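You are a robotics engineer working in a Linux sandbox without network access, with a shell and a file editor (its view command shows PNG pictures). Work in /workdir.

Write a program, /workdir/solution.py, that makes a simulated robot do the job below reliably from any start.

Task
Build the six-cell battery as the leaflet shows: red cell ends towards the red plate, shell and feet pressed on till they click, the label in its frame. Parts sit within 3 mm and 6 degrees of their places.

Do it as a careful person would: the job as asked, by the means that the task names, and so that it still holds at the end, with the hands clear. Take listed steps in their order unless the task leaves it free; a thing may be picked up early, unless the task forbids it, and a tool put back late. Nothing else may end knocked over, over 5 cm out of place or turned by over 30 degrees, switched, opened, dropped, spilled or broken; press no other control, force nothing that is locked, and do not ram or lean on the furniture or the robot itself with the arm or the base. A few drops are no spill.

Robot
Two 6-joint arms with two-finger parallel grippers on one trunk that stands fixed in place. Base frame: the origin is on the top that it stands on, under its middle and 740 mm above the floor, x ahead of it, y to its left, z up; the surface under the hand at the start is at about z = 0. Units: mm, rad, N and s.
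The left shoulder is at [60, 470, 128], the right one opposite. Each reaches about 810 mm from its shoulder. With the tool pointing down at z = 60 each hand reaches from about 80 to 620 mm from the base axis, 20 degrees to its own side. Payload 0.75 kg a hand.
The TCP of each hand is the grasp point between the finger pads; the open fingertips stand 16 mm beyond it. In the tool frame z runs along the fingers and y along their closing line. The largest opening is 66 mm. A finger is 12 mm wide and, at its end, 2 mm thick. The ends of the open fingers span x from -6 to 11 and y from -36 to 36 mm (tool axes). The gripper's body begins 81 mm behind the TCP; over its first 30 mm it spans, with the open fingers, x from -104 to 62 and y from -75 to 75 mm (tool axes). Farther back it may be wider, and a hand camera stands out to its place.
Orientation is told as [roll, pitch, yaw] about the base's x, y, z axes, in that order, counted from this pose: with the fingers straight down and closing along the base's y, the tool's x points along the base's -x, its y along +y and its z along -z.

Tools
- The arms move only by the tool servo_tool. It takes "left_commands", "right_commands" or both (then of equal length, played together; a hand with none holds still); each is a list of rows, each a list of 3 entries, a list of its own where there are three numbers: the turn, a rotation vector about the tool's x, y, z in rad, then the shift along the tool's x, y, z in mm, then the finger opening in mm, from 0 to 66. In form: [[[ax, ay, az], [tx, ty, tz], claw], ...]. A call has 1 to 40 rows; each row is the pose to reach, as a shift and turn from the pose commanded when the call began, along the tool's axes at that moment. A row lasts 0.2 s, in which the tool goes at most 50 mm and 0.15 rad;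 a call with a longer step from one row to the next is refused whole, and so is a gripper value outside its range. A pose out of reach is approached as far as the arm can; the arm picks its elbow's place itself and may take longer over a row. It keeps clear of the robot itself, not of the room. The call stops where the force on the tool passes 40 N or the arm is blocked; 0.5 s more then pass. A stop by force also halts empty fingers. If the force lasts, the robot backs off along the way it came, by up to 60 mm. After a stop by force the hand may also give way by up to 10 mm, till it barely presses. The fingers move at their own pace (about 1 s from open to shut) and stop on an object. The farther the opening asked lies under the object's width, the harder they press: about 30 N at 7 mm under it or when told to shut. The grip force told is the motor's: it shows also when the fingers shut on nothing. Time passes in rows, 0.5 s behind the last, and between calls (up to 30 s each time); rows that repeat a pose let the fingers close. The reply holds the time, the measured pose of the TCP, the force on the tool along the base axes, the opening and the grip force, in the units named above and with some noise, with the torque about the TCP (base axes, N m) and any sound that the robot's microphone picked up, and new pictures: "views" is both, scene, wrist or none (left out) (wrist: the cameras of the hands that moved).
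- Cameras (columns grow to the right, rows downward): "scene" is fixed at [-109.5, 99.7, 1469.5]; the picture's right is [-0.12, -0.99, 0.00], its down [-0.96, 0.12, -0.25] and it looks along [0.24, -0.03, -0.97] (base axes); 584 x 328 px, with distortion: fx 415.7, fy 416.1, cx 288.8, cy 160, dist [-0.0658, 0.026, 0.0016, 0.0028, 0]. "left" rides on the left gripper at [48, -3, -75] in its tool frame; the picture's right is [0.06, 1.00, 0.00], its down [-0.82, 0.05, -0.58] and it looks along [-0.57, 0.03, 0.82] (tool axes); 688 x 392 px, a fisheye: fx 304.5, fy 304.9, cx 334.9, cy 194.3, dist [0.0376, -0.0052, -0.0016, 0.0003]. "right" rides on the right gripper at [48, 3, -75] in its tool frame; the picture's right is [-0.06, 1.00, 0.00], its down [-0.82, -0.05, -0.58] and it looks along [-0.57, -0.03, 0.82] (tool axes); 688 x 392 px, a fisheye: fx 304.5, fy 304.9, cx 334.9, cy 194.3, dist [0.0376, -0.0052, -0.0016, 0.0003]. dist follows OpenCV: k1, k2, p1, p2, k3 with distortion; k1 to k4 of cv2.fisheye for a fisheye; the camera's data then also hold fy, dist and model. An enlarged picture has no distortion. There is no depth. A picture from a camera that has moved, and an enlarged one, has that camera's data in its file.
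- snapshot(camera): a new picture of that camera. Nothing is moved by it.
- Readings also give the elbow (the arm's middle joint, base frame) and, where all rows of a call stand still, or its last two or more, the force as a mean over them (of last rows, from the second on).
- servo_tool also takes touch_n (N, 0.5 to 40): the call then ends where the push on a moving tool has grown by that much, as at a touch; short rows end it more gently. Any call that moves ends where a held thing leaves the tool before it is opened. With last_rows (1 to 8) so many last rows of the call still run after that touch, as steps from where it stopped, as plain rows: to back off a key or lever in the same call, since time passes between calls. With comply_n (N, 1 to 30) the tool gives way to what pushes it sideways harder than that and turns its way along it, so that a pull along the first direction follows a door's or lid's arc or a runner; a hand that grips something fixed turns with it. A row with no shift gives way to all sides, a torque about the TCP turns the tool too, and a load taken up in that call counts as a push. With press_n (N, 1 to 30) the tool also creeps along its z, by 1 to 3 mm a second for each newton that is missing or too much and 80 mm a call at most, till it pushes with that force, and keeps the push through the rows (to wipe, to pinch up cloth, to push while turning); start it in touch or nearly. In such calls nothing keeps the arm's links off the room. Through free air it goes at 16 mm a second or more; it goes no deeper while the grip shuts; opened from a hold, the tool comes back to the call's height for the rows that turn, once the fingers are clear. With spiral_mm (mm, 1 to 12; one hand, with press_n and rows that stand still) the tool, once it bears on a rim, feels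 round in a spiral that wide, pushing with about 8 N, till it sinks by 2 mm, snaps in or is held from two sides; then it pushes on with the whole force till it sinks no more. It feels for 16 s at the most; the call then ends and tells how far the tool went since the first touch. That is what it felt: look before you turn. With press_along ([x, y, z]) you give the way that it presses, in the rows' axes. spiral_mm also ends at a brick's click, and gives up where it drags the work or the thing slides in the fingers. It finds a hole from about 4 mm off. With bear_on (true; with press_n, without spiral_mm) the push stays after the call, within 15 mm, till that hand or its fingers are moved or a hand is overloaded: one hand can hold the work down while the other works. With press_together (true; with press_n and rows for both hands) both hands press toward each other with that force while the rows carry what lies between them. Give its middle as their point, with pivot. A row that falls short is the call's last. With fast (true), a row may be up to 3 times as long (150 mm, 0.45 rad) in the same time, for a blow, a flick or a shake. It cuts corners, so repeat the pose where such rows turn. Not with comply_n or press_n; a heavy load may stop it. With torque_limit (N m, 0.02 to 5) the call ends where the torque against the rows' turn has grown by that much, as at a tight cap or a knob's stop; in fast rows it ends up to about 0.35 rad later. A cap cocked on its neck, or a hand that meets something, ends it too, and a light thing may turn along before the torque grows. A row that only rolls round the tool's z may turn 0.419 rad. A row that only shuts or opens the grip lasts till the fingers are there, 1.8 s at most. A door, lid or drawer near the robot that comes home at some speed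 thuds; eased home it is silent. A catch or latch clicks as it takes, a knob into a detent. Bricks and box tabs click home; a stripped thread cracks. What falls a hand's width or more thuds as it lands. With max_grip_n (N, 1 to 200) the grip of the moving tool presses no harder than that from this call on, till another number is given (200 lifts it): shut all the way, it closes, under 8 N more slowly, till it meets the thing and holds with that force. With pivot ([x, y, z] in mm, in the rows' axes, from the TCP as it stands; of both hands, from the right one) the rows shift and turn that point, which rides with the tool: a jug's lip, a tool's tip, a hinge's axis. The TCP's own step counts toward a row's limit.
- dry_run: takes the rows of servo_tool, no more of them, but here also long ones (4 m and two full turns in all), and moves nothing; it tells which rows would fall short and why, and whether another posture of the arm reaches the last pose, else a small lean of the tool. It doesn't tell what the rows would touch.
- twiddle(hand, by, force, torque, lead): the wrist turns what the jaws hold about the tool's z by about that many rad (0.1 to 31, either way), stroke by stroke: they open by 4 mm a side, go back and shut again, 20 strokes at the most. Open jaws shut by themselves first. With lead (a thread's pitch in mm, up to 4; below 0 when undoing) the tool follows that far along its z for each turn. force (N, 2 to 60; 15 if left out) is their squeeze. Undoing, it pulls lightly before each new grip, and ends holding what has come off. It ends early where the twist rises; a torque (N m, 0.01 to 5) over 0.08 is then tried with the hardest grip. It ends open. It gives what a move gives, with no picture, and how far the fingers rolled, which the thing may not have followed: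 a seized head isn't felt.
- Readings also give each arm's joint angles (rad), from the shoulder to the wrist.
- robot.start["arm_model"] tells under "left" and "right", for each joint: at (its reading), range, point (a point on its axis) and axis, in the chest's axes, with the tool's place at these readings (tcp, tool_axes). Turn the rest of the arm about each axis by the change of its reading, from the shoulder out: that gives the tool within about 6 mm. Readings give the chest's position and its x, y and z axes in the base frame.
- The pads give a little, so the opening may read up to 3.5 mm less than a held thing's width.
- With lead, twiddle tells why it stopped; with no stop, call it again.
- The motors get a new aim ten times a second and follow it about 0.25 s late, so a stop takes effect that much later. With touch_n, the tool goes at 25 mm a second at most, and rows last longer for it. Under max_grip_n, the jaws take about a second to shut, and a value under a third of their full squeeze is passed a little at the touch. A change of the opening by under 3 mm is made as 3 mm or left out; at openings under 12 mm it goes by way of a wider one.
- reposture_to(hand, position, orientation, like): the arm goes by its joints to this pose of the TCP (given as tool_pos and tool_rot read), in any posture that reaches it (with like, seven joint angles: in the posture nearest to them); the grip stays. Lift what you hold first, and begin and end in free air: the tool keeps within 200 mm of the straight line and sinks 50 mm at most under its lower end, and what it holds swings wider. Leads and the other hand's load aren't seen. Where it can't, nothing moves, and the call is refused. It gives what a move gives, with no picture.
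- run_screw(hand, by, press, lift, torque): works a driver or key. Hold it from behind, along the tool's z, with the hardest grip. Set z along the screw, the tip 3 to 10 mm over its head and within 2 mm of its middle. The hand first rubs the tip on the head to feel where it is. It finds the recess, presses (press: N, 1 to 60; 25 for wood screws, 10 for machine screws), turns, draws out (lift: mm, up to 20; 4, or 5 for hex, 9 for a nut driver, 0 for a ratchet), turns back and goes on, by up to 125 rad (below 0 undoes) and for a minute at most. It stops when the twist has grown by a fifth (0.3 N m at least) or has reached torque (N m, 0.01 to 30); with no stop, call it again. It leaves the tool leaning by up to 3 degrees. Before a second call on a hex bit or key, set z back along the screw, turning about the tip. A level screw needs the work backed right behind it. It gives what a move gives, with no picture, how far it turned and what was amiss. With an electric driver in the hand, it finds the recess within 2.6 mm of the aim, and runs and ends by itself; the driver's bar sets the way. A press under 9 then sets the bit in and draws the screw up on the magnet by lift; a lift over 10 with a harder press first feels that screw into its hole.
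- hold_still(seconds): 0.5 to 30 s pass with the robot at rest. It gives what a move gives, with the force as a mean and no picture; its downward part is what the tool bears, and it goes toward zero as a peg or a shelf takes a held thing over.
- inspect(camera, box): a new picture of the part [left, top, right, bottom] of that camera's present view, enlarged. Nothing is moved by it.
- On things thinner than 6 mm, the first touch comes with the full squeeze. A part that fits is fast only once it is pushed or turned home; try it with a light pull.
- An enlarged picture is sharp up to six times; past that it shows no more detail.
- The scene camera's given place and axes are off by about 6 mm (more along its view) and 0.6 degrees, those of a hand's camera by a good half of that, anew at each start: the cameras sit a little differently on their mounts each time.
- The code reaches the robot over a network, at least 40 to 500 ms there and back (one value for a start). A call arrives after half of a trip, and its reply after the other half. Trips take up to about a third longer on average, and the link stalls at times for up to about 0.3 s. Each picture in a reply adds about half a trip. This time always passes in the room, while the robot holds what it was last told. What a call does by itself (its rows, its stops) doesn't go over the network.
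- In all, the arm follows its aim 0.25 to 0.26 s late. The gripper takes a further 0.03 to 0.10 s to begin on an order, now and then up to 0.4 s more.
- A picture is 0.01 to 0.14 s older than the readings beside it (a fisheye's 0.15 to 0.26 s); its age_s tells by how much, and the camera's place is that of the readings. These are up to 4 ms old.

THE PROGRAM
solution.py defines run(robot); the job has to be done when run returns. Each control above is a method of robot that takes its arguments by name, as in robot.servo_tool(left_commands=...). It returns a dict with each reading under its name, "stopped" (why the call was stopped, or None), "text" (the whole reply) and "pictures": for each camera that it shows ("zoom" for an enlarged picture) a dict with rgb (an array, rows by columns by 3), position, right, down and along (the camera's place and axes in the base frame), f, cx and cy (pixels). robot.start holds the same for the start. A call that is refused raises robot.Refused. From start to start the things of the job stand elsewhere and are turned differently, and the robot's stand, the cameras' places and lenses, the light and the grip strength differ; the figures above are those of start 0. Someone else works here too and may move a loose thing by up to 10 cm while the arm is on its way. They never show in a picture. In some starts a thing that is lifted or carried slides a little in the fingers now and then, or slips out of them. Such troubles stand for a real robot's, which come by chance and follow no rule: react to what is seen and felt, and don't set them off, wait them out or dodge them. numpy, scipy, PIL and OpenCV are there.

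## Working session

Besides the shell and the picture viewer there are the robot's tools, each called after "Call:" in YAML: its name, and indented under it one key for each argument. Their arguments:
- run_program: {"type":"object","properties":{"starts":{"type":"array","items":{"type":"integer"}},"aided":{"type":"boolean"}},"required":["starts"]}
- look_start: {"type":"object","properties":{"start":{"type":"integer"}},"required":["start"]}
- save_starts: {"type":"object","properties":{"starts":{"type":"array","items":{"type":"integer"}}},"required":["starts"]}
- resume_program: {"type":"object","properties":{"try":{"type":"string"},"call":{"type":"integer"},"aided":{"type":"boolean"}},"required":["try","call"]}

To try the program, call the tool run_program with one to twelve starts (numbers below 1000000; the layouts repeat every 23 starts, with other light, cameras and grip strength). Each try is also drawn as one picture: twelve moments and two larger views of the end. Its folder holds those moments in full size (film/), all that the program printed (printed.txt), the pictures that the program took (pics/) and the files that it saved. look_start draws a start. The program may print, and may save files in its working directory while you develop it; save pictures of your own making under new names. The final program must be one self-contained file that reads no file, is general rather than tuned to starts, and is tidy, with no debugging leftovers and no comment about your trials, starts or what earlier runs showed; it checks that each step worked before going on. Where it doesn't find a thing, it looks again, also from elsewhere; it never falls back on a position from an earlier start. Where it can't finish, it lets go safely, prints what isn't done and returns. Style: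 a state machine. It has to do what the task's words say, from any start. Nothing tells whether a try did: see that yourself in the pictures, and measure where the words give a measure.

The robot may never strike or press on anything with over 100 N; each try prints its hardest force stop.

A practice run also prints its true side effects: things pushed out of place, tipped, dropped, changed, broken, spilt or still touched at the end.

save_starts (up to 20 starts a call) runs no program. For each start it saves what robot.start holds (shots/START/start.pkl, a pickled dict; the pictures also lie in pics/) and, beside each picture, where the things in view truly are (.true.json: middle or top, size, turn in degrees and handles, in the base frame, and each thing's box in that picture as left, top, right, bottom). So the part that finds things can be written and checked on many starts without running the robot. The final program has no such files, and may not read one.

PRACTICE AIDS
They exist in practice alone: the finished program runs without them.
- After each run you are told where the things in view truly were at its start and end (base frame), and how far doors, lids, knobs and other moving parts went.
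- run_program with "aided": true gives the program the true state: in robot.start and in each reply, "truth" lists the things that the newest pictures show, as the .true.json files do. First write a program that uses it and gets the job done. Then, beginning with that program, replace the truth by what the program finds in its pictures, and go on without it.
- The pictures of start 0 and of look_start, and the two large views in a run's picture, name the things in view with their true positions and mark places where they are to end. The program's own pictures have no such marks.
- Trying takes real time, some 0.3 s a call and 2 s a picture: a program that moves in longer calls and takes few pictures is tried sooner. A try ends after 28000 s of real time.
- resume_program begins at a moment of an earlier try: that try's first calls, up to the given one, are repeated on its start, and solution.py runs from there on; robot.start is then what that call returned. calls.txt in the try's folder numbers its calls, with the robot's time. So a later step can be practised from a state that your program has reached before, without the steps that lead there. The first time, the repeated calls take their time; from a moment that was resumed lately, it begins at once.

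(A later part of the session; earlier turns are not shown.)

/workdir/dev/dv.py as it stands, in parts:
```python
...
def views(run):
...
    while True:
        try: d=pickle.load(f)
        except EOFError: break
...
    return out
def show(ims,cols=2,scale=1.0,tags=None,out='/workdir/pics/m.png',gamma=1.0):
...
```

```bash
cd /workdir; cat dev/src/20_arm.py
```

```text
# --------------------------------------------------------------------------- arms

JOINTS = [0, 1, 3, 4, 5, 6]
LINK_MASS = np.array([0.0, 0.8, 0.6, 0.3, 0.3, 0.8])
WRIST_TO_TCP = 200.0
REACH = 585.0
CAMERAS = {'left': nudge((48.0, -2.9, -74.6, -0.4897, -0.4616, 1.4597)),
           'right': nudge((48.0, 2.9, -74.6, -0.4687, -0.4981, 1.5746))}


class Trouble(Exception):
    """A step did not work out."""


class Chain:
    """The kinematics of one arm, from the robot's own model."""

    def __init__(self, start, side):
        model = start['arm_model'][side]
        chest = pose(start['chest position'], orthonormal(np.array(start['chest axes']).T))
        self.home = np.array(model['at'])[JOINTS]
        self.limits = np.array(model['range'])[JOINTS]
        self.points = apply(chest, np.array(model['point'])[JOINTS])
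        self.axes = unit(np.array(model['axis'])[JOINTS] @ chest[:3, :3].T)
        self.tool = chest @ pose(model['tcp'], orthonormal(np.array(model['tool_axes']).T))
        self.shoulder = self.points[1]

    def links(self, joints):
        """The tool's pose, and a point on each joint's axis with that axis."""
        turn, shift = np.eye(3), np.zeros(3)
        points, axes = np.empty((6, 3)), np.empty((6, 3))
        for j in range(6):
            points[j], axes[j] = turn @ self.points[j] + shift, turn @ self.axes[j]
            turn = turn @ rotation(self.axes[j] * (joints[j] - self.home[j]))
            shift = points[j] - turn @ self.points[j]
        return pose(shift, turn) @ self.tool, points, axes

    def forward(self, joints):
        return self.links(joints)[0]

    def jacobian(self, joints):
        tool, points, axes = self.links(joints)
        return tool, np.vstack([np.cross(axes, tool[:3, 3] - points).T, axes.T])

    def solve(self, target, seed):
        """The joint angles near seed that reach target, or None."""
        joints = np.array(seed, float)
        scale = np.array([1, 1, 1, WRIST_TO_TCP, WRIST_TO_TCP, WRIST_TO_TCP])
        for _ in range(40):
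            tool, slope = self.jacobian(joints)
            error = scale * np.r_[target[:3, 3] - tool[:3, 3], rotation_vector(target[:3, :3] @ tool[:3, :3].T)]
            if np.abs(error).max() < 0.01:
                return joints
            slope = slope * scale[:, None]
            step = np.linalg.solve(slope.T @ slope + np.eye(6), slope.T @ error)
            joints += step * min(1.0, 0.5 / np.abs(step).max())
        return None

    def posture(self, target, margin=0.08):
        """The usual posture (elbow up, forearm not flipped) for a pose well within reach, or None."""
        wrist = target[:3, 3] - WRIST_TO_TCP * target[:3, 2] - self.shoulder
        if np.linalg.norm(wrist) > REACH or np.hypot(wrist[0], wrist[1]) < 110:
            return None
        seed = self.home.copy()
        seed[0] = np.arctan2(wrist[1], wrist[0]) * self.axes[0, 2]
        tool, _, axes = self.links(seed)
        seed[5] += rotation_vector(target[:3, :3] @ tool[:3, :3].T) @ axes[5]
        joints = self.solve(target, seed)
        if joints is None:
            return None
        joints[5] = wrap(joints[5])
        inside = (joints > self.limits[:, 0] + margin) & (joints < self.limits[:, 1] - margin)
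        return joints if inside.all() and abs(joints[3]) < 2.0 else None

    def gravity(self, joints):
        """The torque (N m) of the arm's own weight on each joint."""
        tool, points, axes = self.links(joints)
        centres = np.vstack([(points[:5] + points[1:]) / 2, apply(tool, (-10, 0, -100))])
        moments = np.cumsum((LINK_MASS[:, None] * centres)[::-1], 0)[::-1]
        masses = np.cumsum(LINK_MASS[::-1])[::-1]
        return np.sum(np.cross(moments - masses[:, None] * points, -0.00981 * UP) * axes, 1)


class Arm:
    """One arm. Its poses are true ones: the readings corrected by the calibration."""

    def __init__(self, robot, side):
        self.robot, self.side = robot, side
        self.sign = 1 if side == 'left' else -1
        self.chain = Chain(robot.start, side)
        self.offsets = np.zeros(6)
        self.mount = np.eye(4)
        self.bias = np.zeros((2, 6))
        self.claw = 66.0
        self.in_tool = CAMERAS[side]
        self.gaps, self.gap, self.cast = [], np.zeros(6), np.zeros(2)
        self.read(robot.start)
        self.lens = self.view(robot.start['pictures'][side])
        self.command = self.joints.copy()
        self.synced = False

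    def read(self, reply):
        self.reply = reply
        roll, pitch, yaw = reply[self.side + '_tool_rot']
        rough = np.array(reply[self.side + '_joint angles'])[JOINTS]
        self.told = tool_pose(reply[self.side + '_tool_pos'], yaw, pitch, roll)
        fine = self.chain.solve(pose(self.told[:3, 3] + self.gap[:3], rotation(self.gap[3:]) @ self.told[:3, :3]), rough)
        self.joints = rough if fine is None or np.abs(fine - rough).max() > 0.03 else fine
        self.width = reply[self.side + '_gripper_width']
        self.force = np.array(reply[self.side + '_contact_force'], float)
        return reply

    @property
    def pose(self):
        return self.chain.forward(self.joints + self.offsets)

    def camera_pose(self, joints, offsets, mount):
        return self.chain.forward(joints + offsets) @ self.in_tool @ mount

    def view(self, picture):
        """Places a picture; the first after a move also tells how the pictures' poses differ from the readings."""
        view = View(picture)
        tool = view.read @ inverse(self.in_tool)
        if self.told is not None:
            self.gaps.append(np.r_[(tool - self.told)[:3, 3], rotation_vector(tool[:3, :3] @ self.told[:3, :3].T)])
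            self.gap, self.told = np.median(self.gaps, 0), None
        joints = self.chain.solve(tool, self.joints)
        self.joints = self.joints if joints is None else joints
        view.arm, view.joints, view.width = self, self.joints.copy(), self.width
        return self.place(view)

    def place(self, view):
        view.pose, view.cast = self.camera_pose(view.joints, self.offsets, self.mount), self.cast
        view.tool = self.chain.forward(view.joints + self.offsets)
        return view

    def look(self):
        return self.view(self.robot.snapshot(camera=self.side)['pictures'][self.side])

    def zoom(self, box):
        return self.view(self.robot.inspect(camera=self.side, box=[int(v) for v in box])['pictures']['zoom'])

    def sync(self):
        """Gives the arm an absolute aim, so that the commanded pose is known again."""
        self.command = self.joints + self.lag(self.joints, np.zeros(6))
        aim = self.chain.forward(self.command)
        angles = Rotation.from_matrix(aim[:3, :3] @ DOWN).as_euler('xyz')
        self.read(self.robot.reposture_to(hand=self.side, position=aim[:3, 3].tolist(), orientation=angles.tolist(),
                                          like=self.reply[self.side + '_joint angles']))
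        self.synced = True

    def lag(self, joints, direction):
        """How far the command has to lead each joint, at rest (0) or moving (-1 or 1)."""
        load = self.chain.gravity(joints)
        rest = np.array([0, -2.9, -1.4, -5, -5, 0]) * load
        band = np.array([3, 6 + 1.5 * abs(load[1]), 6, 2, 3, 2.5])
        learnt = np.where(direction > 0, self.bias[1], self.bias[0]) * np.abs(direction) + \
            self.bias.mean(0) * (1 - np.abs(direction))
        return (rest + band * direction) / 1000 + learnt

    def play(self, commands, claws=None, **options):
        """Sends a list of commanded joint angles as rows of servo_tool."""
        claws = [self.claw] * len(commands) if claws is None else claws
        for first in range(0, len(commands), 40):
            origin = inverse(self.chain.forward(self.command))
            steps = [origin @ self.chain.forward(joints) for joints in commands[first:first + 40]]
            rows = [[rotation_vector(step[:3, :3]).tolist(), step[:3, 3].tolist(), float(claw)]
                    for step, claw in zip(steps, claws[first:])]
            reply = self.read(self.robot.servo_tool(**{self.side + '_commands': rows}, **options))
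            self.command, self.claw = commands[first + len(rows) - 1], rows[-1][2]
            if reply['stopped']:
                self.synced = False
                break
        return reply

    def follow(self, path, rest=True, **options):
        """Runs along true joint angles, with the command leading by what friction holds back."""
        path = [joints - self.offsets for joints in path]
        start, commands, direction = self.joints, [], np.zeros(6)
        before = start
        for joints in path:
            moving = np.abs(joints - before) > 0.0012
            direction = np.where(moving, np.sign(joints - before), 0)
            before = np.where(moving, joints, before)
            commands.append(joints + self.lag(joints, direction))
        commands.append(commands[-1])
        if rest:
            commands.append(path[-1] + self.lag(path[-1], 0.3 * direction))
        reply = self.play(self.paced(commands), **options)
        if not reply['stopped']:
            miss = np.clip(path[-1] - self.joints, -0.008, 0.008)
            for j in np.flatnonzero(direction):
                self.bias[int(direction[j] > 0), j] += 0.3 * miss[j]
            self.bias = np.clip(self.bias, -0.015, 0.015)
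        return reply

    def paced(self, commands):
        """Splits steps that are too long for one row."""
        result, last = [], self.command
        for joints in commands:
            step = inverse(self.chain.forward(last)) @ self.chain.forward(joints)
            size = max(np.linalg.norm(step[:3, 3]) / 45, np.linalg.norm(rotation_vector(step[:3, :3])) / 0.14)
            count = max(1, int(np.ceil(size)))
            result += [last + (joints - last) * (k + 1) / count for k in range(count)]
            last = joints
        return result

    def line(self, target, step=30.0, start=None):
        """True joint angles along the straight way to target; the wrist turns the way its range allows."""
        first = self.joints + self.offsets if start is None else start
        last = self.chain.posture(target)
        if last is None:
            raise Trouble('a pose is out of reach of the %s arm' % self.side)
        origin = self.chain.forward(first)
        length = np.linalg.norm(target[:3, 3] - origin[:3, 3])
        turn = np.abs((last - first)[3:]).sum() + abs(last[0] - first[0])
        count = max(1, int(np.ceil(max(length / step, turn / 0.16))))
        path = []
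        for k in range(1, count + 1):
            share = k / count
            joints = first + (last - first) * share
            place = origin[:3, 3] + (target[:3, 3] - origin[:3, 3]) * share
            straight = self.chain.solve(pose(place, self.chain.forward(joints)[:3, :3]), joints)
            usable = straight is not None and np.abs(straight - joints).max() < 0.6 and \
                (straight > self.chain.limits[:, 0] + 0.03).all() and (straight < self.chain.limits[:, 1] - 0.03).all()
            path.append(straight if usable else joints)
        return path

    def move(self, target, step=30.0, **options):
        if not self.synced:
            self.sync()
        return self.follow(self.line(target, step), **options)

    def settle(self, target, tolerance=(0.5, 0.5, 1.0), turn=0.012, tries=10):
        """Corrects until the tool is within tolerance (along its own axes) of target."""
        for _ in range(tries):
            error = inverse(self.pose) @ target
            if (np.abs(error[:3, 3]) < tolerance).all() and np.abs(rotation_vector(error[:3, :3])).max() < turn:
                return True
            self.move(target)
        return False

    def grip(self, opening, **options):
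        self.claw = opening
        return self.play([self.command] * 2, **options)
```

```bash
cd /workdir; cat dev/src/25_fit.py dev/src/30_jig.py
```

```text
# --------------------------------------------------------------------------- fitting shapes to pictures
# A shape is a function of the eye's place in the thing's own frame. It gives the edges seen from there,
# as points with their directions, and spots: (colour, points, weight) that should have that colour, or
# with a negative weight should not.

def segment(a, b, spacing=3.0):
    a, b = np.array(a, float), np.array(b, float)
    count = int(np.clip(np.linalg.norm(b - a) / spacing, 3, 16))
    shares = (np.arange(count)[:, None] + 0.8) / (count + 0.6)
    return np.hstack([a + (b - a) * shares, np.tile(unit(b - a), (count, 1))])


def rectangle(x, y, z):
    corners = [(x, y, z), (-x, y, z), (-x, -y, z), (x, -y, z)]
    return np.vstack([segment(corners[k - 1], corners[k]) for k in range(4)])


def box_edges(eye, half):
    """The edges of a box that border on a face turned to the eye."""
    edges = []
    for along in range(3):
        u, v = (along + 1) % 3, (along + 2) % 3
        for su in (1, -1):
            for sv in (1, -1):
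                if su * eye[u] > half[u] or sv * eye[v] > half[v]:
                    ends = np.zeros((2, 3))
                    ends[:, u], ends[:, v], ends[:, along] = su * half[u], sv * half[v], (-half[along], half[along])
                    edges.append(segment(*ends))
    return np.vstack(edges)


def ring(eye, x, radius, facing=0):
    """The part in sight of a circle round the x axis; all of it, if it is an end (facing 1 or -1) turned to the eye."""
    angles = np.arange(20) * np.pi / 10 + np.arctan2(eye[2], eye[1])
    out = np.c_[0 * angles, np.cos(angles), np.sin(angles)]
    edges = np.hstack([out * radius + (x, 0, 0), np.cross((1, 0, 0), out)])
    return edges if facing * (eye[0] - x) > 0 else edges[out @ eye > radius + 0.15 * np.hypot(*eye[1:])]


def flanks(eye, first, last, radius):
    """The two outlines of a cylinder round the x axis."""
    bearing, spread = np.arctan2(eye[2], eye[1]), np.arccos(min(1.0, radius / np.hypot(*eye[1:])))
    sides = [radius * np.array([np.cos(bearing + way * spread), np.sin(bearing + way * spread)]) for way in (1, -1)]
    return np.vstack([segment((first, *side), (last, *side)) for side in sides])


def outline(shape, view, frame):
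    """The edges and spots of a shape at that pose which this picture shows, and their share of all."""
    edges, spots = shape(apply(inverse(frame), view.pose[:3, 3]))
    shown = view.sees(apply(frame, edges[:, :3]))
    spots = [(name, points[view.sees(apply(frame, points))], weight / len(points)) for name, points, weight in spots]
    return edges[shown], [spot for spot in spots if len(spot[1])], shown.mean()


def carried(frames, points):
    return np.einsum('nij,kj->nki', frames[:, :3, :3], points) + frames[:, None, :3, 3]


def match(view, edges, spots, frames, blur):
    """How well the picture bears out the edges, and the colours, at each of many poses."""
    level = int(np.clip(np.round(np.log2(max(blur / view.pixel_size(frames[0, :3, 3]), 1e-3))), 0, 5))
    lines = np.zeros(len(frames))
    if len(edges):
        pixels = view.project(carried(frames, edges[:, :3]))
        way = unit(view.project(carried(frames, edges[:, :3] + edges[:, 3:])) - pixels)
        seen = view.sample('edges', pixels, level)
        agree = seen[..., 0] * (way[..., 1] ** 2 - way[..., 0] ** 2) - seen[..., 1] * 2 * way[..., 0] * way[..., 1]
        lines = np.tanh(2.5 * agree).clip(min=-0.1).mean(1)
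    colours = sum(weight * view.sample(name, view.project(carried(frames, points)), max(level - 1, 0)).sum(1)
                  for name, points, weight in spots)
    return lines, colours + np.zeros(len(frames))


def nearest_edges(view, edges, frame, reach):
    """For each model edge point the nearest clear edge across it: its pixel, the way across, and a weight."""
    pixels = view.project(apply(frame, edges[:, :3]))
    way = unit(view.project(apply(frame, edges[:, :3] + edges[:, 3:])) - pixels)
    across = way[:, ::-1] * (1, -1)
    steps = np.arange(-np.ceil(reach) - 2, np.ceil(reach) + 3)
    line = pixels[:, None] + across[:, None] * steps[:, None]
    profile = sum(lookup(view.smooth(), line + shift * way[:, None]) for shift in (-1.5, 0, 1.5)) / 3
    slope = np.linalg.norm(profile[:, 2:] - profile[:, :-2], axis=2) / (3.5 * (profile.mean((1, 2))[:, None] + 30))
    left, middle, right = slope[:, :-2], slope[:, 1:-1], slope[:, 2:]
    strength = middle ** 2 / (middle ** 2 + FAINT ** 2) * ((middle >= left) & (middle > right))
    best = np.arange(len(edges)), (strength * middle ** 0.3 * np.exp(-(steps[2:-2] / reach) ** 2)).argmax(1)
    offset = steps[2:-2][best[1]] + ((left - right) / (2 * np.minimum(left - 2 * middle + right, -1e-9)))[best].clip(-1, 1)
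    return pixels + across * offset[:, None], across, strength[best]


class Fit:
    """A search for a shape's pose round a guess. Spread (shifts, then turns) is along the given axes."""

    def __init__(self, shape, views, guess, spread, axes=None):
        self.shape, self.guess, self.spread = shape, guess, np.array(spread, float)
        self.axes = rotation((0, 0, yaw_of(guess))) if axes is None else axes
        self.views = [view for view in views if outline(shape, view, guess)[2] > 0.3]
        self.pose, self.lines, self.colours, self.score = guess, 0.0, 0.0, -1.0

    def poses(self, x):
        steps = np.atleast_2d(x) * self.spread
        frames = np.tile(self.guess, (len(steps), 1, 1))
        frames[:, :3, :3] = Rotation.from_rotvec(steps[:, 3:] @ self.axes.T).as_matrix() @ self.guess[:3, :3]
        frames[:, :3, 3] += steps[:, :3] @ self.axes.T
        return frames

    def rate(self, x, blur):
        frames = self.poses(x)
        marks = np.mean([match(view, *outline(self.shape, view, frames[0])[:2], frames, blur) for view in self.views], 0)
        return marks[0] + 0.5 * marks[1] - 0.006 * np.sum(np.atleast_2d(x) ** 2, 1), marks

    def polish(self, x, reaches=(1.5, 1.0, 0.6, 0.4, 0.4)):
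        """Draws the shape's edges on to the pictures' ones, which are sought within these distances."""
        for reach in reaches:
            frames = self.poses(np.vstack([x, x + 1e-3 * np.eye(6)]))
            rows = [np.c_[np.eye(6), x]]
            for view in self.views:
                edges = outline(self.shape, view, frames[0])[0]
                if len(edges):
                    size = view.pixel_size(frames[0, :3, 3])
                    width = max(reach / size, 1.5)
                    found, across, strength = nearest_edges(view, edges, frames[0], width)
                    miss = np.sum((view.project(carried(frames, edges[:, :3])) - found) * across, 2)
                    weight = strength / np.sqrt(1 + (2.5 * miss[0] / width) ** 2) / np.hypot(0.8, 0.25 / size)
                    rows.append(np.c_[(miss[1:] - miss[0]).T / 1e-3, miss[0]] * weight[:, None])
            rows = np.vstack(rows)
            x = x - np.linalg.lstsq(rows[:, :6], rows[:, 6], rcond=None)[0]
        return x

    def run(self, count=1500, finalists=4):
        if not self.views:
            return self
        random = np.random.default_rng(0)
        size = np.abs(self.shape(np.array([0.0, 30.0, 200.0]))[0][:, :3]).max()
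        width = max(self.spread[:3].max(), 0.6 * size * self.spread[3:].max())
        x, scale = np.vstack([np.zeros(6), 1.2 * random.normal(size=(count, 6))]), 1.0
        while True:
            x = x[np.argsort(-self.rate(x, 0.35 * scale * width)[0])[:24]]
            if scale * width < 1.5:
                break
            scale *= 0.4
            x = np.vstack([x, np.repeat(x, count // 48, 0) + scale * random.normal(size=(count // 48 * 24, 6))])
        starts = []
        for candidate in x:
            if len(starts) < finalists and all(np.abs(candidate - other).max() * width > 1.0 for other in starts):
                starts.append(candidate)
        for start in starts + [np.zeros(6)]:
            found = self.polish(start)
            score, marks = self.rate(found, 0.3)
            if score[0] > self.score:
                self.pose, self.score, (self.lines, self.colours) = self.poses(found)[0], score[0], marks[:, 0]
        return self
# --------------------------------------------------------------------------- the jig, and calibration on it
# Jig frame: x along the shell towards the red plate, y towards the board's slot, z up from the bench.

FLOOR = 10.0
BAYS = (-70.0, 0.0, 70.0)
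LANES = (-15.0, 7.0)
MARKS = np.array([(bay + end, lane, FLOOR) for end in (22, -22) for bay in BAYS for lane in LANES])
IS_PLUS = np.arange(12) < 6


def mark_blobs(view):
    """Middles of the small red and white spots on a dull ground: rows of (is red, column, row)."""
    image = cv2.GaussianBlur(view.rgb.astype(np.float32), (0, 0), 0.7)
    red = image[..., 0] - (image[..., 1] + image[..., 2]) / 2
    light = image.mean(2)
    ground = cv2.medianBlur(light.astype(np.uint8), 21)
    red = red - cv2.medianBlur(np.clip(red + 128, 0, 255).astype(np.uint8), 21) + 128
    found = []
    for is_red, signal, level in ((1, red, 0.3 * ground + 8), (0, light - ground, 0.4 * ground + 12)):
        count, labels, boxes, _ = cv2.connectedComponentsWithStats((signal > level).astype(np.uint8))
        for i in range(1, count):
            x, y, w, h, area = boxes[i]
            if not 6 < area < 600 or min(x, y, light.shape[1] - x - w, light.shape[0] - y - h) < 4:
                continue
            window = np.s_[y - 4:y + h + 4, x - 4:x + w + 4]
            spot = cv2.dilate((labels[window] == i).astype(np.uint8), np.ones((3, 3)))
            ring = cv2.dilate(spot, np.ones((5, 5))) > spot
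            if light[window][ring].std() > 0.2 * light[window][ring].mean() + 3:
                continue
            weight = np.clip(signal[window] - np.median(signal[window][ring]), 0, None) * spot
            moments = cv2.moments(weight.astype(np.float32))
            if moments['m00'] > 0:
                found.append((is_red, x - 4 + moments['m10'] / moments['m00'], y - 4 + moments['m01'] / moments['m00']))
    return np.array(found).reshape(-1, 3)


def match_marks(view, blobs, jig, within):
    """Pairs of (mark numbers, pixels) for the spots that lie where that jig pose puts the marks."""
    if not len(blobs):
        return np.zeros(0, int), np.zeros((0, 2))
    spots = apply(inverse(jig), view.on_plane(blobs[:, 1:], FLOOR))
    distance = np.linalg.norm(spots[:, None] - MARKS, axis=2) + 1000 * (blobs[:, :1] != IS_PLUS)
    numbers = np.flatnonzero(distance.min(0) < within)
    return numbers, blobs[distance.argmin(0)[numbers], 1:]


def search_jig(view, blobs):
    """The jig pose that explains most spots, tried from every two red spots a bay or two apart."""
    spots = view.on_plane(blobs[:, 1:], FLOOR)
    reds = spots[blobs[:, 0] == 1]
    best, most = None, 6.0
    for a in reds:
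        for b in reds:
            length = np.linalg.norm(b - a)
            if not 0.85 < length / (70 * max(1, round(length / 70))) < 1.15 or length > 165:
                continue
            yaw = np.arctan2(b[1] - a[1], b[0] - a[0])
            model = apply(flat_pose(0, 0, 0, yaw), MARKS * length / (70 * max(1, round(length / 70))))
            for mark in model[IS_PLUS]:
                apart = np.linalg.norm((spots[:, None] - (model - mark + a))[..., :2], axis=2)
                apart += 1000 * (blobs[:, :1] != IS_PLUS)
                score = np.exp(-(apart.min(0) / 6) ** 2).sum()
                if score > most:
                    numbers = np.flatnonzero(apart.min(0) < 8)
                    best, most = (flat_pose(*(a - mark)[:2], 0, yaw), numbers, blobs[apart.argmin(0)[numbers], 1:]), score
    return best


def finger_shape(width):
    """The outline of both fingers' ends at that opening."""
    edges = []
    for side in (1, -1):
        front, outer, back = ((x, side * (width / 2 + y), TIP[2]) for x, y in ((8, -0.1), (8, 1.5), (-2, -0.1)))
        edges += [segment(outer, np.add(outer, (5.8, side * 13.8, -30)), 2), segment(front, back, 1.5),
                  segment(back, np.add(back, (-10.8, side * 3.05, -30)), 2), segment(front, outer)]
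    return lambda eye: (np.vstack(edges), [])


class Calibration:
    """Finds the joints' offsets, the cameras' mounts and the jig's pose from sightings of the marks and the fingers."""

    TIPS = TIP + grid((0,), (-20, 20), (0,))
    SPREAD = np.array([0.02, 0.01, 0.015, 0.05, 0.04, 0.04, 2, 2, 2, 0.004, 0.004, 0.004])

    def __init__(self, arms):
        self.arms, self.sightings, self.tips, self.jig = arms, [], [], None
        self.values = np.zeros(27)

    def add(self, view):
        blobs = mark_blobs(view)
        known = sum(seen.arm is view.arm for seen, _, _ in self.sightings)
        if known >= 3:
            numbers, pixels = match_marks(view, blobs, self.jig, 5.0)
        else:
            found = search_jig(view, blobs)
            if found is None or (self.jig is not None and np.linalg.norm((found[0] - self.jig)[:3, 3]) > 45):
                return False
            _, numbers, pixels = found
            self.first = found[0] if self.jig is None else self.first
        if len(numbers) < 5:
            return False
        self.sightings.append((view, numbers, pixels))
        self.solve(3)
        return True

    def add_fingers(self, view):
        seen = view.in_hand()
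        seen.tool = None
        fit = Fit(finger_shape(view.width), [seen], np.eye(4), (1.5, 1.5, 1.5, 0.001, 0.001, 0.02), np.eye(3)).run()
        if fit.lines > 0.5:
            self.tips.append((view.arm, apply(inverse(seen.pose) @ fit.pose, self.TIPS)))
        return fit.lines > 0.5

    def unpack(self, x):
        errors = {arm: x[3 + 12 * k:15 + 12 * k] * self.SPREAD for k, arm in enumerate(self.arms)}
        return self.first @ flat_pose(x[0], x[1], 0, x[2] / 100), errors

    def residuals(self, x):
        jig, errors = self.unpack(x)
        marks = apply(jig, MARKS)
        misses = [view.project(marks[numbers], view.arm.camera_pose(view.joints, errors[view.arm][:6], nudge(errors[view.arm][6:])))
                  - pixels for view, numbers, pixels in self.sightings]
        tips = [apply(arm.in_tool @ nudge(errors[arm][6:]), points) - self.TIPS for arm, points in self.tips]
        return np.concatenate(misses).ravel() / 0.4, np.r_[x[:3] / 50, x[3:], np.ravel(tips) / 0.15]

    def solve(self, steps=6):
        self.values = least_squares(self.residuals, self.values, steps)
        self.jig, errors = self.unpack(self.values)
        for arm in self.arms:
            arm.offsets, arm.mount = errors[arm][:6], nudge(errors[arm][6:])
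```

```bash
cd /workdir; cat dev/src/35_parts.py dev/exp/debug.py dev/exp/e2.py dev/dv.py dev/t8.py dev/t9.py dev/build.sh
```

```text
# --------------------------------------------------------------------------- the parts
# Each part's frame lies in its middle, with x along it and z up as it sits in the battery.

def block_shape(half, colour, rim):
    """A box whose faces show that colour in a band of width rim along its top and its ends."""
    half = np.array(half, float)
    x, y, z = half - (rim / 2, 0, rim / 2)
    face = np.vstack([grid(np.linspace(-x, x, 12), (y,), (z,)), grid((-x, x), (y,), np.linspace(-z, z, 4))])
    around = np.vstack([grid((-half[0] - 5, half[0] + 5), (0,), (0,)), grid(np.linspace(-x, x, 6), (-13, 13), (-13, 13))])

    def shape(eye):
        spots = [(colour, face * (1, np.sign(eye[1]) if abs(eye[1]) > y else 0, 1), 1.0)]
        sight = unit(eye * (0, 1, 1) + 1e-6)
        aside = np.array([0, sight[2], -sight[1]])
        beside = [way * (np.abs(aside) @ half + 3) * aside + (along, 0, 0) for way in (1, -1) for along in (-x, 0, x)]
        if colour == 'pale':
            return box_edges(eye, half), spots
        return box_edges(eye, half), spots + [(colour, np.vstack([around[:2], beside]), -0.7)]
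    return shape


def cell_shape(eye):
    edges = [flanks(eye, -31, 26, 9), ring(eye, 25, 9), ring(eye, -32.3, 8.8, -1), ring(eye, 32, 8.8, 1)]
    sight = unit(eye * (0, 1, 1) + 1e-6)
    aside = np.cross((1, 0, 0), sight)

    def band(xs, across):
        return np.array([(x, 0, 0) + a * aside + np.sqrt(max(81 - a * a, 0)) * sight for x in xs for a in across])
    outside = np.vstack([band((-24, -8, 8), (-13, 13)), [(-42, 0, 0)]])
    return np.vstack(edges), [('teal', band(np.linspace(-28, 20, 7), (-6.5, 0, 6.5)), 0.6),
                              ('red', band((28.5,), (-5, 0, 5)), 0.4), ('teal', outside, -0.5)]


def foot_shape(eye):
    swap = [2, 0, 1]
    back = [1, 2, 0, 4, 5, 3]
    top = ring(eye[swap], 3.2, 8, 1) if eye[2] > 0 else ring(eye[swap], 3.2, 8)
    edges = np.vstack([top, ring(eye[swap], -4, 8, -1), flanks(eye[swap], -4, 3, 8)])[:, back]
    sight = unit(eye)
    aside = unit(np.cross(sight, (0.1, 0.2, 1)))
    circle = np.array([np.cos(a) * aside + np.sin(a) * np.cross(sight, aside) for a in np.arange(10) * np.pi / 5])
    return edges, [('dark', np.vstack([3.5 * circle, 6 * aside, -6 * aside]), 1.0), ('dark', 13 * circle, -1.0)]


def shell_shape(eye):
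    lines = [rectangle(48.2, 21.1, 7.5), rectangle(49.35, 22.25, 7.5)]
    inside = grid(np.linspace(-105, 105, 9), (-25.5, -10, 10, 25.5), (7.5,))
    outside = np.vstack([grid(np.linspace(-100, 100, 6), (-42, 42), (0,)), grid((-125, 125), (-15, 15), (0,))])
    return np.vstack([box_edges(eye, (111.9, 28.9, 7.4))] + lines), [('grey', inside, 1.0), ('grey', outside, -0.4)]


def label_shape(eye):
    margin = np.vstack([grid((-42, 42), (-14, 0, 14), (0,)), grid(np.linspace(-30, 30, 5), (-17,), (0,))])
    return rectangle(45, 19, 0), [('white', margin, 1.0), ('white', grid((0, 20, 40), (-27, 27), (0,)), -1.0)]


class Kind:
    """A sort of part: its half sizes, its shape, the colour that gives it away and the ways it may lie."""

    def __init__(self, name, half, shape, colour, rests):
        self.name, self.half, self.shape, self.colour = name, np.array(half, float), shape, colour
        self.rests = [rotation(np.pi / 2 * np.array(rest)) for rest in rests]

    def height(self, axes):
        """How high its middle is when it lies like that on the bench."""
        return np.abs(axes[2]) @ self.half


STANDING_OR_FLAT = [(0, 0, 0), (1, 0, 0)]
CELL = Kind('cell', (32.5, 9, 9), cell_shape, 'teal', [(0, 0, 0), (0, 0, 2)])
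BLACK_PLATE = Kind('black plate', (20.5, 2, 9), block_shape((20.5, 2, 9), 'dark', 4), 'dark', STANDING_OR_FLAT)
WHITE_PLATE = Kind('white plate', (20.5, 2, 9), block_shape((20.5, 2, 9), 'pale', 4), 'odd', STANDING_OR_FLAT)
RED_PLATE = Kind('red plate', (20.5, 2, 9), block_shape((20.5, 2, 9), 'red', 4), 'red', STANDING_OR_FLAT)
BOARD = Kind('board', (60, 3, 9), block_shape((60, 0.8, 9), 'green', 2.5), 'green', STANDING_OR_FLAT)
CONNECTOR = Kind('connector', (20, 3, 9), block_shape((20, 3, 9), 'yellow', 4), 'yellow', STANDING_OR_FLAT)
FOOT = Kind('foot', (8, 8, 4), foot_shape, 'dark', [(0, 0, 0)])
SHELL = Kind('upper shell', (112, 29, 7.5), shell_shape, 'grey', [(0, 0, 0)])
LABEL = Kind('label', (45, 19, 0.1), label_shape, 'white', [(0, 0, 0)])
PLATES = (BLACK_PLATE, WHITE_PLATE, RED_PLATE)


def patches(view, kind, height):
    """Poses on a level plane for the patches of a kind's colour that are about its size, with their lengths."""
    mask = (view.colour(kind.colour) > 0.45).astype(np.uint8)
    join = int(np.clip((14 if kind is BOARD else 4) * view.focal[0] / (view.pose[2, 3] + 50), 2, 25))
    count, labels = cv2.connectedComponents(cv2.dilate(mask, np.ones((join, join))))
    stride = 1 + len(rows) // 40000
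    rows, columns = rows[::stride], columns[::stride]
    points = view.on_plane(np.c_[columns, rows], height)
    shown = view.sees(points) & (points[:, 0] > -90) & (points[:, 0] < 720) & (np.abs(points[:, 1]) < 680)
    points, numbers = points[shown, :2].astype(np.float32), labels[rows, columns][shown]
    for number in np.flatnonzero(np.bincount(numbers, minlength=count) >= 8):
        middle, sides, angle = cv2.minAreaRect(points[numbers == number])
        if 1.0 * kind.half[0] < max(sides) < 2 * kind.half[0] + 32 and min(sides) < 2 * kind.half[1:].max() + 32:
            yield flat_pose(*middle, height, np.radians(angle) + (sides[1] > sides[0]) * np.pi / 2), max(sides)


def find(view, kind, wanted=lambda place: True, support=3.0):
    """Fits for the things of that kind which one picture shows."""
    found = []
    for patch, length in patches(view, kind, support + kind.half[2]):
        if wanted(patch[:3, 3]):
            along = 2 + 0.25 * abs(length - 2 * kind.half[0])
            spread = (along, 2.5, 2.5, 0.03, 2.5 / max(kind.half[0], 15), 3.5 / max(kind.half[0], 15))
            guesses = [pose((*patch[:2, 3], support + kind.height(rest)), patch[:3, :3] @ rest) for rest in kind.rests]
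            found.append(max((Fit(kind.shape, [view], guess, spread, patch[:3, :3]).run(480, 2) for guess in guesses),
                             key=lambda fit: fit.score))
    return found
import pickle as _pickle
np.set_printoptions(precision=2, suppress=True, linewidth=200)
allviews = []
def keep(view, tag, **extra):
    d = {k: v for k, v in view.__dict__.items() if k not in ('arm', 'maps') and not k.startswith('_')}
    d.update(extra); d['side'] = view.arm.side; d['tag'] = tag; d['rgb'] = cv2.imencode('.png', view.rgb)[1]
    d['mount'] = view.arm.in_tool @ view.arm.mount; d['t'] = view.arm.reply.get('t')
    with open('views.pkl', 'ab') as f: _pickle.dump(d, f)
def camera_at(arm, eye, yaw, pitch=0.0, roll=0.0):
    T = tool_pose((0, 0, 0), yaw, pitch, roll)
    return shifted(T, np.array(eye) - apply(T, (48, 0, -75)))
def aim(arm, point, dist, yaw, pitch=0.0, roll=0.0, ray=(-0.36, 0, 0.93)):
    T = tool_pose((0, 0, 0), yaw, pitch, roll)
    return camera_at(arm, np.array(point) - dist * T[:3, :3] @ unit(ray), yaw, pitch, roll)
def zoom_on(arm, point, half):
    v = arm.lens; v.pose = arm.pose @ arm.in_tool @ arm.mount
    u = v.project(point); h = half * 305 / np.linalg.norm(np.array(point) - v.pose[:3, 3])
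    return arm.zoom([max(u[0] - h, 0), max(u[1] - h, 0), min(u[0] + h, 687), min(u[1] + h, 391)])
def quick_calibration(robot):
    arms = [Arm(robot, 'left'), Arm(robot, 'right')]
    cal = Calibration(arms)
    for a in arms: a.move(tool_pose((280, a.sign * 380, 230)))
    for a in arms[::-1]:
        for y in (120, 20):
            a.move(tool_pose((280, a.sign * y, 190), 0, 0.2)); v = a.look(); ok = cal.add(v); allviews.append(v)
            if ok: break
        c = cal.jig[:3, 3]
        for dist, yaw, pitch, roll, dy in ((260, 0, .3, .2, 40), (200, 0, 0, -.1, 0), (190, .9, .2, 0, 30), (250, 1.57, -.1, 0, 30), (200, 1.57, .3, 0, 30), (300, .6, .0, -.3, 0), (190, -.7, .1, -.3, 30), (240, -1.2, .35, 0, 60)):
            for extra in (0, 30, 60, 90):
                T = aim(a, c + [0, a.sign * (dy + extra), 10], dist, -a.sign * yaw, pitch, a.sign * roll)
                if a.chain.posture(T) is not None and T[2, 3] > 100:
                    a.move(T); v = a.look(); cal.add(v); allviews.append(v); break
        a.move(tool_pose((280, a.sign * 380, 230)))
    cal.solve()
    r = cal.residuals(cal.values)[0] * 0.5
    print('jig', cal.jig[:3, 3], np.degrees(yaw_of(cal.jig)), 'n', len(cal.sightings), 'med', np.median(abs(r)), 'rms', r.std())
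    for v in allviews: v.pose = v.arm.camera_pose(v.joints, v.arm.offsets, v.arm.mount); v.tool = v.arm.chain.forward(v.joints + v.arm.offsets)
    for a in arms[:0]: print(a.side, a.offsets * 1000, a.mount[:3, 3], rotation_vector(a.mount[:3, :3]) * 1000)
    return arms, cal
def run(robot):
    (L, R), cal = quick_calibration(robot)
    J = cal.jig
    for v in allviews: keep(v, 'cal', jig=J)
    things = {}
    def shot(a, tag):
        r = robot.snapshot(camera=a.side); v = a.view(r['pictures'][a.side])
        keep(v, tag, jig=J, truth=r.get('truth'))
    for a in (L, R):
        s = a.sign
        for p, yaw, pitch in (((330, 470, 270), 0, .3), ((410, 380, 290), 0, -.05), ((380, 150, 270), 0, -.1), ((260, 170, 260), 0, .3), ((160, 190, 270), 0, .45)):
            a.move(tool_pose((p[0], s * p[1], p[2]), yaw, pitch)); shot(a, 'survey')
        a.move(tool_pose((250, s * 280, 150), 0, .3))
        for claw in (22, 66):
            a.grip(claw); robot.hold_still(seconds=0.5); keep(a.zoom((215, 75, 455, 235)), 'fingers')
        a.move(tool_pose((280, s * 420, 230)))
import sys,glob,pickle; sys.path.insert(0,'/workdir/dev')
from lib import *
np.set_printoptions(precision=2,suppress=True,linewidth=200)
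def views(run):
    f=open(glob.glob(f'/workdir/runs/{run}/views.pkl' if '_' in run else f'/workdir/runs/{run}*/views.pkl')[0],'rb'); out=[]
    while True:
        try: d=pickle.load(f)
        except EOFError: break
        v=View.__new__(View); v.cast=np.zeros(2); v.maps={}; v.__dict__.update(d); v.rgb=cv2.imdecode(d['rgb'],1); out.append(v)
    return out
def show(ims,cols=2,scale=1.0,tags=None,out='/workdir/pics/m.png',gamma=1.0):
    ims=[cv2.resize(np.ascontiguousarray(i),None,fx=scale,fy=scale,interpolation=cv2.INTER_CUBIC if scale>1 else cv2.INTER_AREA) for i in ims]
    ims=[np.dstack([i]*3) if i.ndim==2 else i for i in ims]
    if gamma!=1: ims=[(255*(i/255.)**gamma).astype(np.uint8) for i in ims]
    h=max(i.shape[0] for i in ims); w=max(i.shape[1] for i in ims); rows=(len(ims)+cols-1)//cols
    W=np.zeros((h*rows,w*cols,3),np.uint8)
    for k,i in enumerate(ims):
        i=i.copy()
        if tags: cv2.putText(i,str(tags[k]),(3,14),0,0.5,(255,255,0),1,cv2.LINE_AA)
        W[(k//cols)*h:(k//cols)*h+i.shape[0],(k%cols)*w:(k%cols)*w+i.shape[1]]=i
    cv2.imwrite(out,W[...,::-1])
def ortho(v,frame,xr,yr,res=0.1,grid=5,gamma=1.0):
    """picture of the plane z=0 of frame; x to the right, y up"""
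    xs=np.arange(xr[0],xr[1],res); ys=np.arange(yr[1],yr[0],-res)
    X,Y=np.meshgrid(xs,ys); u=v.project(apply(frame,np.dstack([X,Y,0*X]))).astype(np.float32)
    im=cv2.remap(v.rgb,u[...,0],u[...,1],cv2.INTER_CUBIC)
    im=(255*(im/255.)**gamma).astype(np.uint8)
    if grid:
        o=im.copy()
        for x in np.arange(np.ceil(xr[0]/grid)*grid,xr[1],grid):
            c=int(round((x-xr[0])/res)); cv2.line(o,(c,0),(c,im.shape[0]),(0,255,0),1)
        for y in np.arange(np.ceil(yr[0]/grid)*grid,yr[1],grid):
            c=int(round((yr[1]-y)/res)); cv2.line(o,(0,c),(im.shape[1],c),(0,255,0),1)
        im=cv2.addWeighted(im,.8,o,.2,0)
        g=grid*(2 if grid/res<40 else 1)
        for x in np.arange(np.ceil(xr[0]/g)*g,xr[1],g): cv2.putText(im,'%g'%x,(int((x-xr[0])/res)-8,im.shape[0]-4),0,0.4,(255,255,0),1,cv2.LINE_AA)
        for y in np.arange(np.ceil(yr[0]/g)*g,yr[1],g): cv2.putText(im,'%g'%y,(1,int((yr[1]-y)/res)+4),0,0.4,(255,255,0),1,cv2.LINE_AA)
    return im
def plane(origin,x,y):
    x=np.array(x,float); y=np.array(y,float)
    return pose(origin,np.array([x,y,np.cross(x,y)]).T)
def refit(v):
    """turn a zoom so that the marks fall in place"""
    P=apply(v.jig,MARKS); u=v.project(P); im=v.rgb.astype(np.float32); obs=[]
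    for k,(p,q) in enumerate(zip(P,u)):
        r=int(5.5*v.focal[0]/np.linalg.norm(p-v.pose[:3,3]))
        x,y=int(q[0]),int(q[1])
        if min(x,y)<r or max(x,y)>687-r: continue
        w=im[y-r:y+r,x-r:x+r]; s=w[...,0]-w[...,1] if k<6 else w.mean(2)
        s=s-np.median(s); m=s>0.5*np.percentile(s,99.5)
        n,l,st,c=cv2.connectedComponentsWithStats(m.astype(np.uint8))
        j=1+np.argmin(np.linalg.norm(c[1:]-r,axis=1)+1000*(st[1:,4]<30))
        obs.append((p,c[j]+[x-r,y-r]))
    P=np.array([o[0] for o in obs]); U=np.array([o[1] for o in obs]); T=v.pose
    x=least_squares(lambda x:((v.project(P,T@nudge(x*[.5,.5,.5,.002,.002,.002]))-U).ravel()/0.5,x),np.zeros(6))
    v.pose=T@nudge(x*[.5,.5,.5,.002,.002,.002]); return len(obs),x,(v.project(P)-U).std()
def overlay(v,shape,frame,crop=None,zoom=1,gamma=1.0):
    im=(255*(v.rgb/255.)**gamma).astype(np.uint8); e,sp,_=outline(shape,v,frame); u=v.project(apply(frame,e[:,:3])) if len(e) else np.zeros((0,2)); o=np.zeros(2)
    if crop:
        c=v.project(frame[:3,3]); M=np.array([[zoom,0,crop*zoom-c[0]*zoom],[0,zoom,crop*zoom-c[1]*zoom]]); im=cv2.warpAffine(im,M,(2*crop*zoom,)*2,flags=cv2.INTER_CUBIC); f=lambda u:u*zoom+M[:,2]
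    else: f=lambda u:u; im=im.copy()
    for p in f(u): cv2.circle(im,(int(p[0]*8),int(p[1]*8)),10,(0,255,0),-1,cv2.LINE_AA,3)
    for n,P,w in sp:
        for p in f(v.project(apply(frame,P))): cv2.circle(im,(int(p[0]),int(p[1])),1,(255,0,255) if w>0 else (255,255,0),-1)
    return im
class Fake:
    def __init__(s,n): s.start=pickle.load(open(f'/workdir/shots/{n}/start.pkl','rb'))
from dv import *
import time
K={'cell':CELL,'black':BLACK_PLATE,'white':WHITE_PLATE,'red':RED_PLATE,'protection':BOARD,'connector':CONNECTOR,'foot':FOOT,'upper':SHELL,'label':LABEL}
R={k:[] for k in K}
for s in map(int,sys.argv[1:]):
    V=[v for v in views(f'013_start{s}') if v.tag=='survey']; T={(t['name'],tuple(t['centre'])):t for v in V for t in v.truth}.values(); J=inverse(V[0].jig); t0=time.time()
    for k,kind in K.items():
        tr=[t for t in T if k in t['name']]; best=[None]*len(tr); false=[]
        for i,v in enumerate(V):
            for f in find(v,kind,lambda p:(np.abs(apply(J,p)[:2])>(125,40)).any() or kind is LABEL,75 if kind is LABEL else 3):
                d=[np.linalg.norm(f.pose[:2,3]-t['centre'][:2]) for t in tr]; rec=(round(f.score,2),round(f.lines,2),round(f.colours,2),s,i,f.pose)
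                if d and min(d)<15:
                    j=np.argmin(d)
                    if best[j] is None or rec[0]>best[j][0][0]: best[j]=(rec,f.pose[:3,3]-tr[j]['centre'])
                else: false.append(rec)
        R[k].append((s,tr,best,false))
    print(s,round(time.time()-t0),end='; ')
pickle.dump(R,open('/tmp/R%s.pkl'%sys.argv[1],'wb'))
from dv import *
R={}
for f in ('/tmp/R0.pkl','/tmp/R11.pkl'):
    for k,v in pickle.load(open(f,'rb')).items(): R.setdefault(k,[]).extend(v)
for k,L in R.items():
    good=[b for _,_,B,_ in L for b in B if b]; miss=[(s,t['centre']) for s,T,B,_ in L for t,b in zip(T,B) if not b]
    F=sorted([f for *_,Fs in L for f in Fs],key=lambda f:-f[0]); E=np.array([g[1] for g in good])
    print(k,len(good),'miss',miss,'err',E.mean(0),E.std(0),'\n  low',[tuple(float(x) for x in g[0][:5]) for g in sorted(good,key=lambda g:g[0][0])[:3]],'med',np.median([g[0][0] for g in good]),'\n  false',len(F),[tuple(float(x) for x in f[:5])+tuple(int(x) for x in f[5][:2,3]) for f in F[:3]])
#!/bin/bash
cd /workdir
python3 - "$@" <<'PY'
import sys,glob
parts=[open(f).read().strip('\n') for f in sorted(glob.glob('dev/src/*.py'))]
lib='\n\n\n'.join(parts)+'\n'
open('dev/lib.py','w').write(lib)
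if len(sys.argv)>1:
    lib+='\n\n'+open('dev/exp/debug.py').read()
    for f in sys.argv[1:]: lib+='\n\n'+open(f).read()
open('solution.py','w').write(lib)
PY
python3 -m py_compile solution.py && wc -l solution.py
```

Call:
look_start:
  start: 0

```text
t: 0.0
left_tool_pos: [365.4, 204.2, 217.1]
left_tool_rot: [0.009, 0.009, 0.0]
left_contact_force: [-0.8, 0.6, -0.3]
left_torque: [-0.03, 0.01, -0.01]
left_gripper_width: 66.1
left_grasp_force: 0.1
left_joint angles: [0.717, 0.162, 0.0, 1.4, 0.0, 1.592, 0.716]
left_elbow: [141.0, 399.1, 414.0]
right_tool_pos: [338.3, -106.1, 215.9]
right_tool_rot: [-0.011, 0.007, 0.002]
right_contact_force: [-0.4, -0.4, -0.2]
right_torque: [0.02, 0.0, 0.02]
right_gripper_width: 66.1
right_grasp_force: 0.1
right_joint angles: [0.918, 0.361, 0.0, 1.115, 0.0, 1.677, 0.916]
right_elbow: [157.8, -341.2, 387.9]
chest position: [-0.2, 0.1, 128.1]
chest axes: [[1.0, 0.0004, 0.0], [-0.0004, 1.0, 0.0], [0.0, 0.0, 1.0]]
pictures: runs/014_start0/pics/000_scene.png, runs/014_start0/pics/000_right.png, runs/014_start0/pics/000_left.png
```

View /workdir/runs/014_start0/pics/000_scene.png

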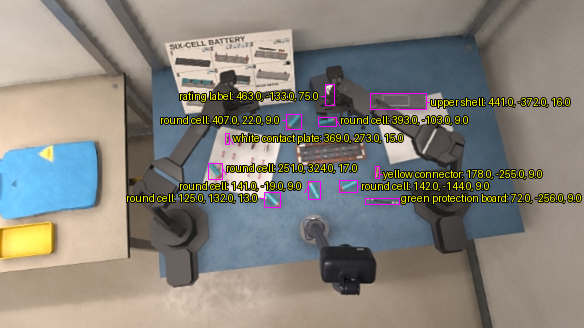

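```bash
cd /workdir; cat shots/0/pics/000_scene.true.json | head -c 5000; ls shots/0 shots/0/pics; cd dev; python3 -c "
from dv import *
V=[v for v in views('013_start0') if v.tag=='survey']
show([v.rgb for v in V],2,0.9,list(range(10)))
"
```

```text
{"time_s": 0.0, "things": [{"name": "round cell", "centre": [141.0, -19.0, 9.0], "size": [65.0, 18.0, 18.0], "yaw": 21.0, "tilt": 0, "foot_top_z": [0.0, 18.0], "box": [308, 181, 320, 199]}, {"name": "round cell", "centre": [407.0, 22.0, 9.0], "size": [65.0, 18.0, 18.0], "yaw": 133.0, "tilt": 0, "foot_top_z": [0.0, 18.0], "box": [286, 114, 301, 129]}, {"name": "round cell", "centre": [251.0, 324.0, 17.0], "size": [65.0, 18.0, 18.0], "yaw": -148.0, "tilt": 3, "foot_top_z": [6.0, 27.0], "box": [208, 163, 222, 179]}, {"name": "round cell", "centre": [125.0, 132.0, 13.0], "size": [65.0, 18.0, 18.0], "yaw": -140.0, "tilt": 6, "foot_top_z": [0.0, 25.0], "box": [264, 192, 280, 207]}, {"name": "round cell", "centre": [393.0, -103.0, 9.0], "size": [65.0, 18.0, 18.0], "yaw": -81.0, "tilt": 0, "foot_top_z": [0.0, 18.0], "box": [318, 117, 336, 126]}, {"name": "round cell", "centre": [142.0, -144.0, 9.0], "size": [65.0, 18.0, 18.0], "yaw": 109.0, "tilt": 0, "foot_top_z": [0.0, 18.0], "box": [339, 180, 357, 192]}, {"name": "black contact plate", "centre": [335.0, 178.0, 15.0], "size": [4.0, 41.0, 18.0], "yaw": -110.0, "tilt": 0, "foot_top_z": [6.0, 24.0]}, {"name": "white contact plate", "centre": [369.0, 273.0, 15.0], "size": [4.0, 41.0, 18.0], "yaw": -110.0, "tilt": 0, "foot_top_z": [6.0, 24.0], "box": [225, 133, 229, 144]}, {"name": "white contact plate", "centre": [319.0, 131.0, 15.0], "size": [4.0, 41.0, 18.0], "yaw": -110.0, "tilt": 0, "foot_top_z": [6.0, 24.0]}, {"name": "red contact plate", "centre": [352.0, 226.0, 15.0], "size":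 [4.0, 41.0, 18.0], "yaw": -110.0, "tilt": 0, "foot_top_z": [6.0, 24.0]}, {"name": "green protection board", "centre": [72.0, -256.0, 9.0], "size": [120.0, 6.0, 18.0], "yaw": -105.0, "tilt": 0, "foot_top_z": [0.0, 18.0], "box": [365, 198, 399, 204]}, {"name": "yellow connector", "centre": [178.0, -255.0, 9.0], "size": [40.0, 6.0, 18.0], "yaw": 159.0, "tilt": 0, "foot_top_z": [0.0, 18.0], "box": [375, 166, 379, 178]}, {"name": "rating label", "centre": [463.0, -133.0, 75.0], "size": [38.0, 90.0, 0.0], "yaw": -79.0, "tilt": 0, "foot_top_z": [74.0, 76.0], "box": [325, 84, 334, 105]}, {"name": "upper shell", "centre": [441.0, -372.0, 16.0], "size": [224.0, 58.0, 20.0], "yaw": 82.0, "tilt": 5, "foot_top_z": [0.0, 31.0], "box": [370, 93, 426, 109]}, {"name": "rubber foot", "centre": [317.0, -449.0, 10.0], "size": [16.0, 16.0, 8.0], "yaw": 34.0, "tilt": 0, "foot_top_z": [6.0, 14.0]}, {"name": "rubber foot", "centre": [354.0, -235.0, 4.0], "size": [16.0, 16.0, 8.0], "yaw": 129.0, "tilt": 0, "foot_top_z": [0.0, 8.0]}]}shots/0:
pics
start.pkl

shots/0/pics:
000_left.json
000_left.png
000_left.true.json
000_right.json
000_right.png
000_right.true.json
000_scene.json
000_scene.png
000_scene.true.json
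```

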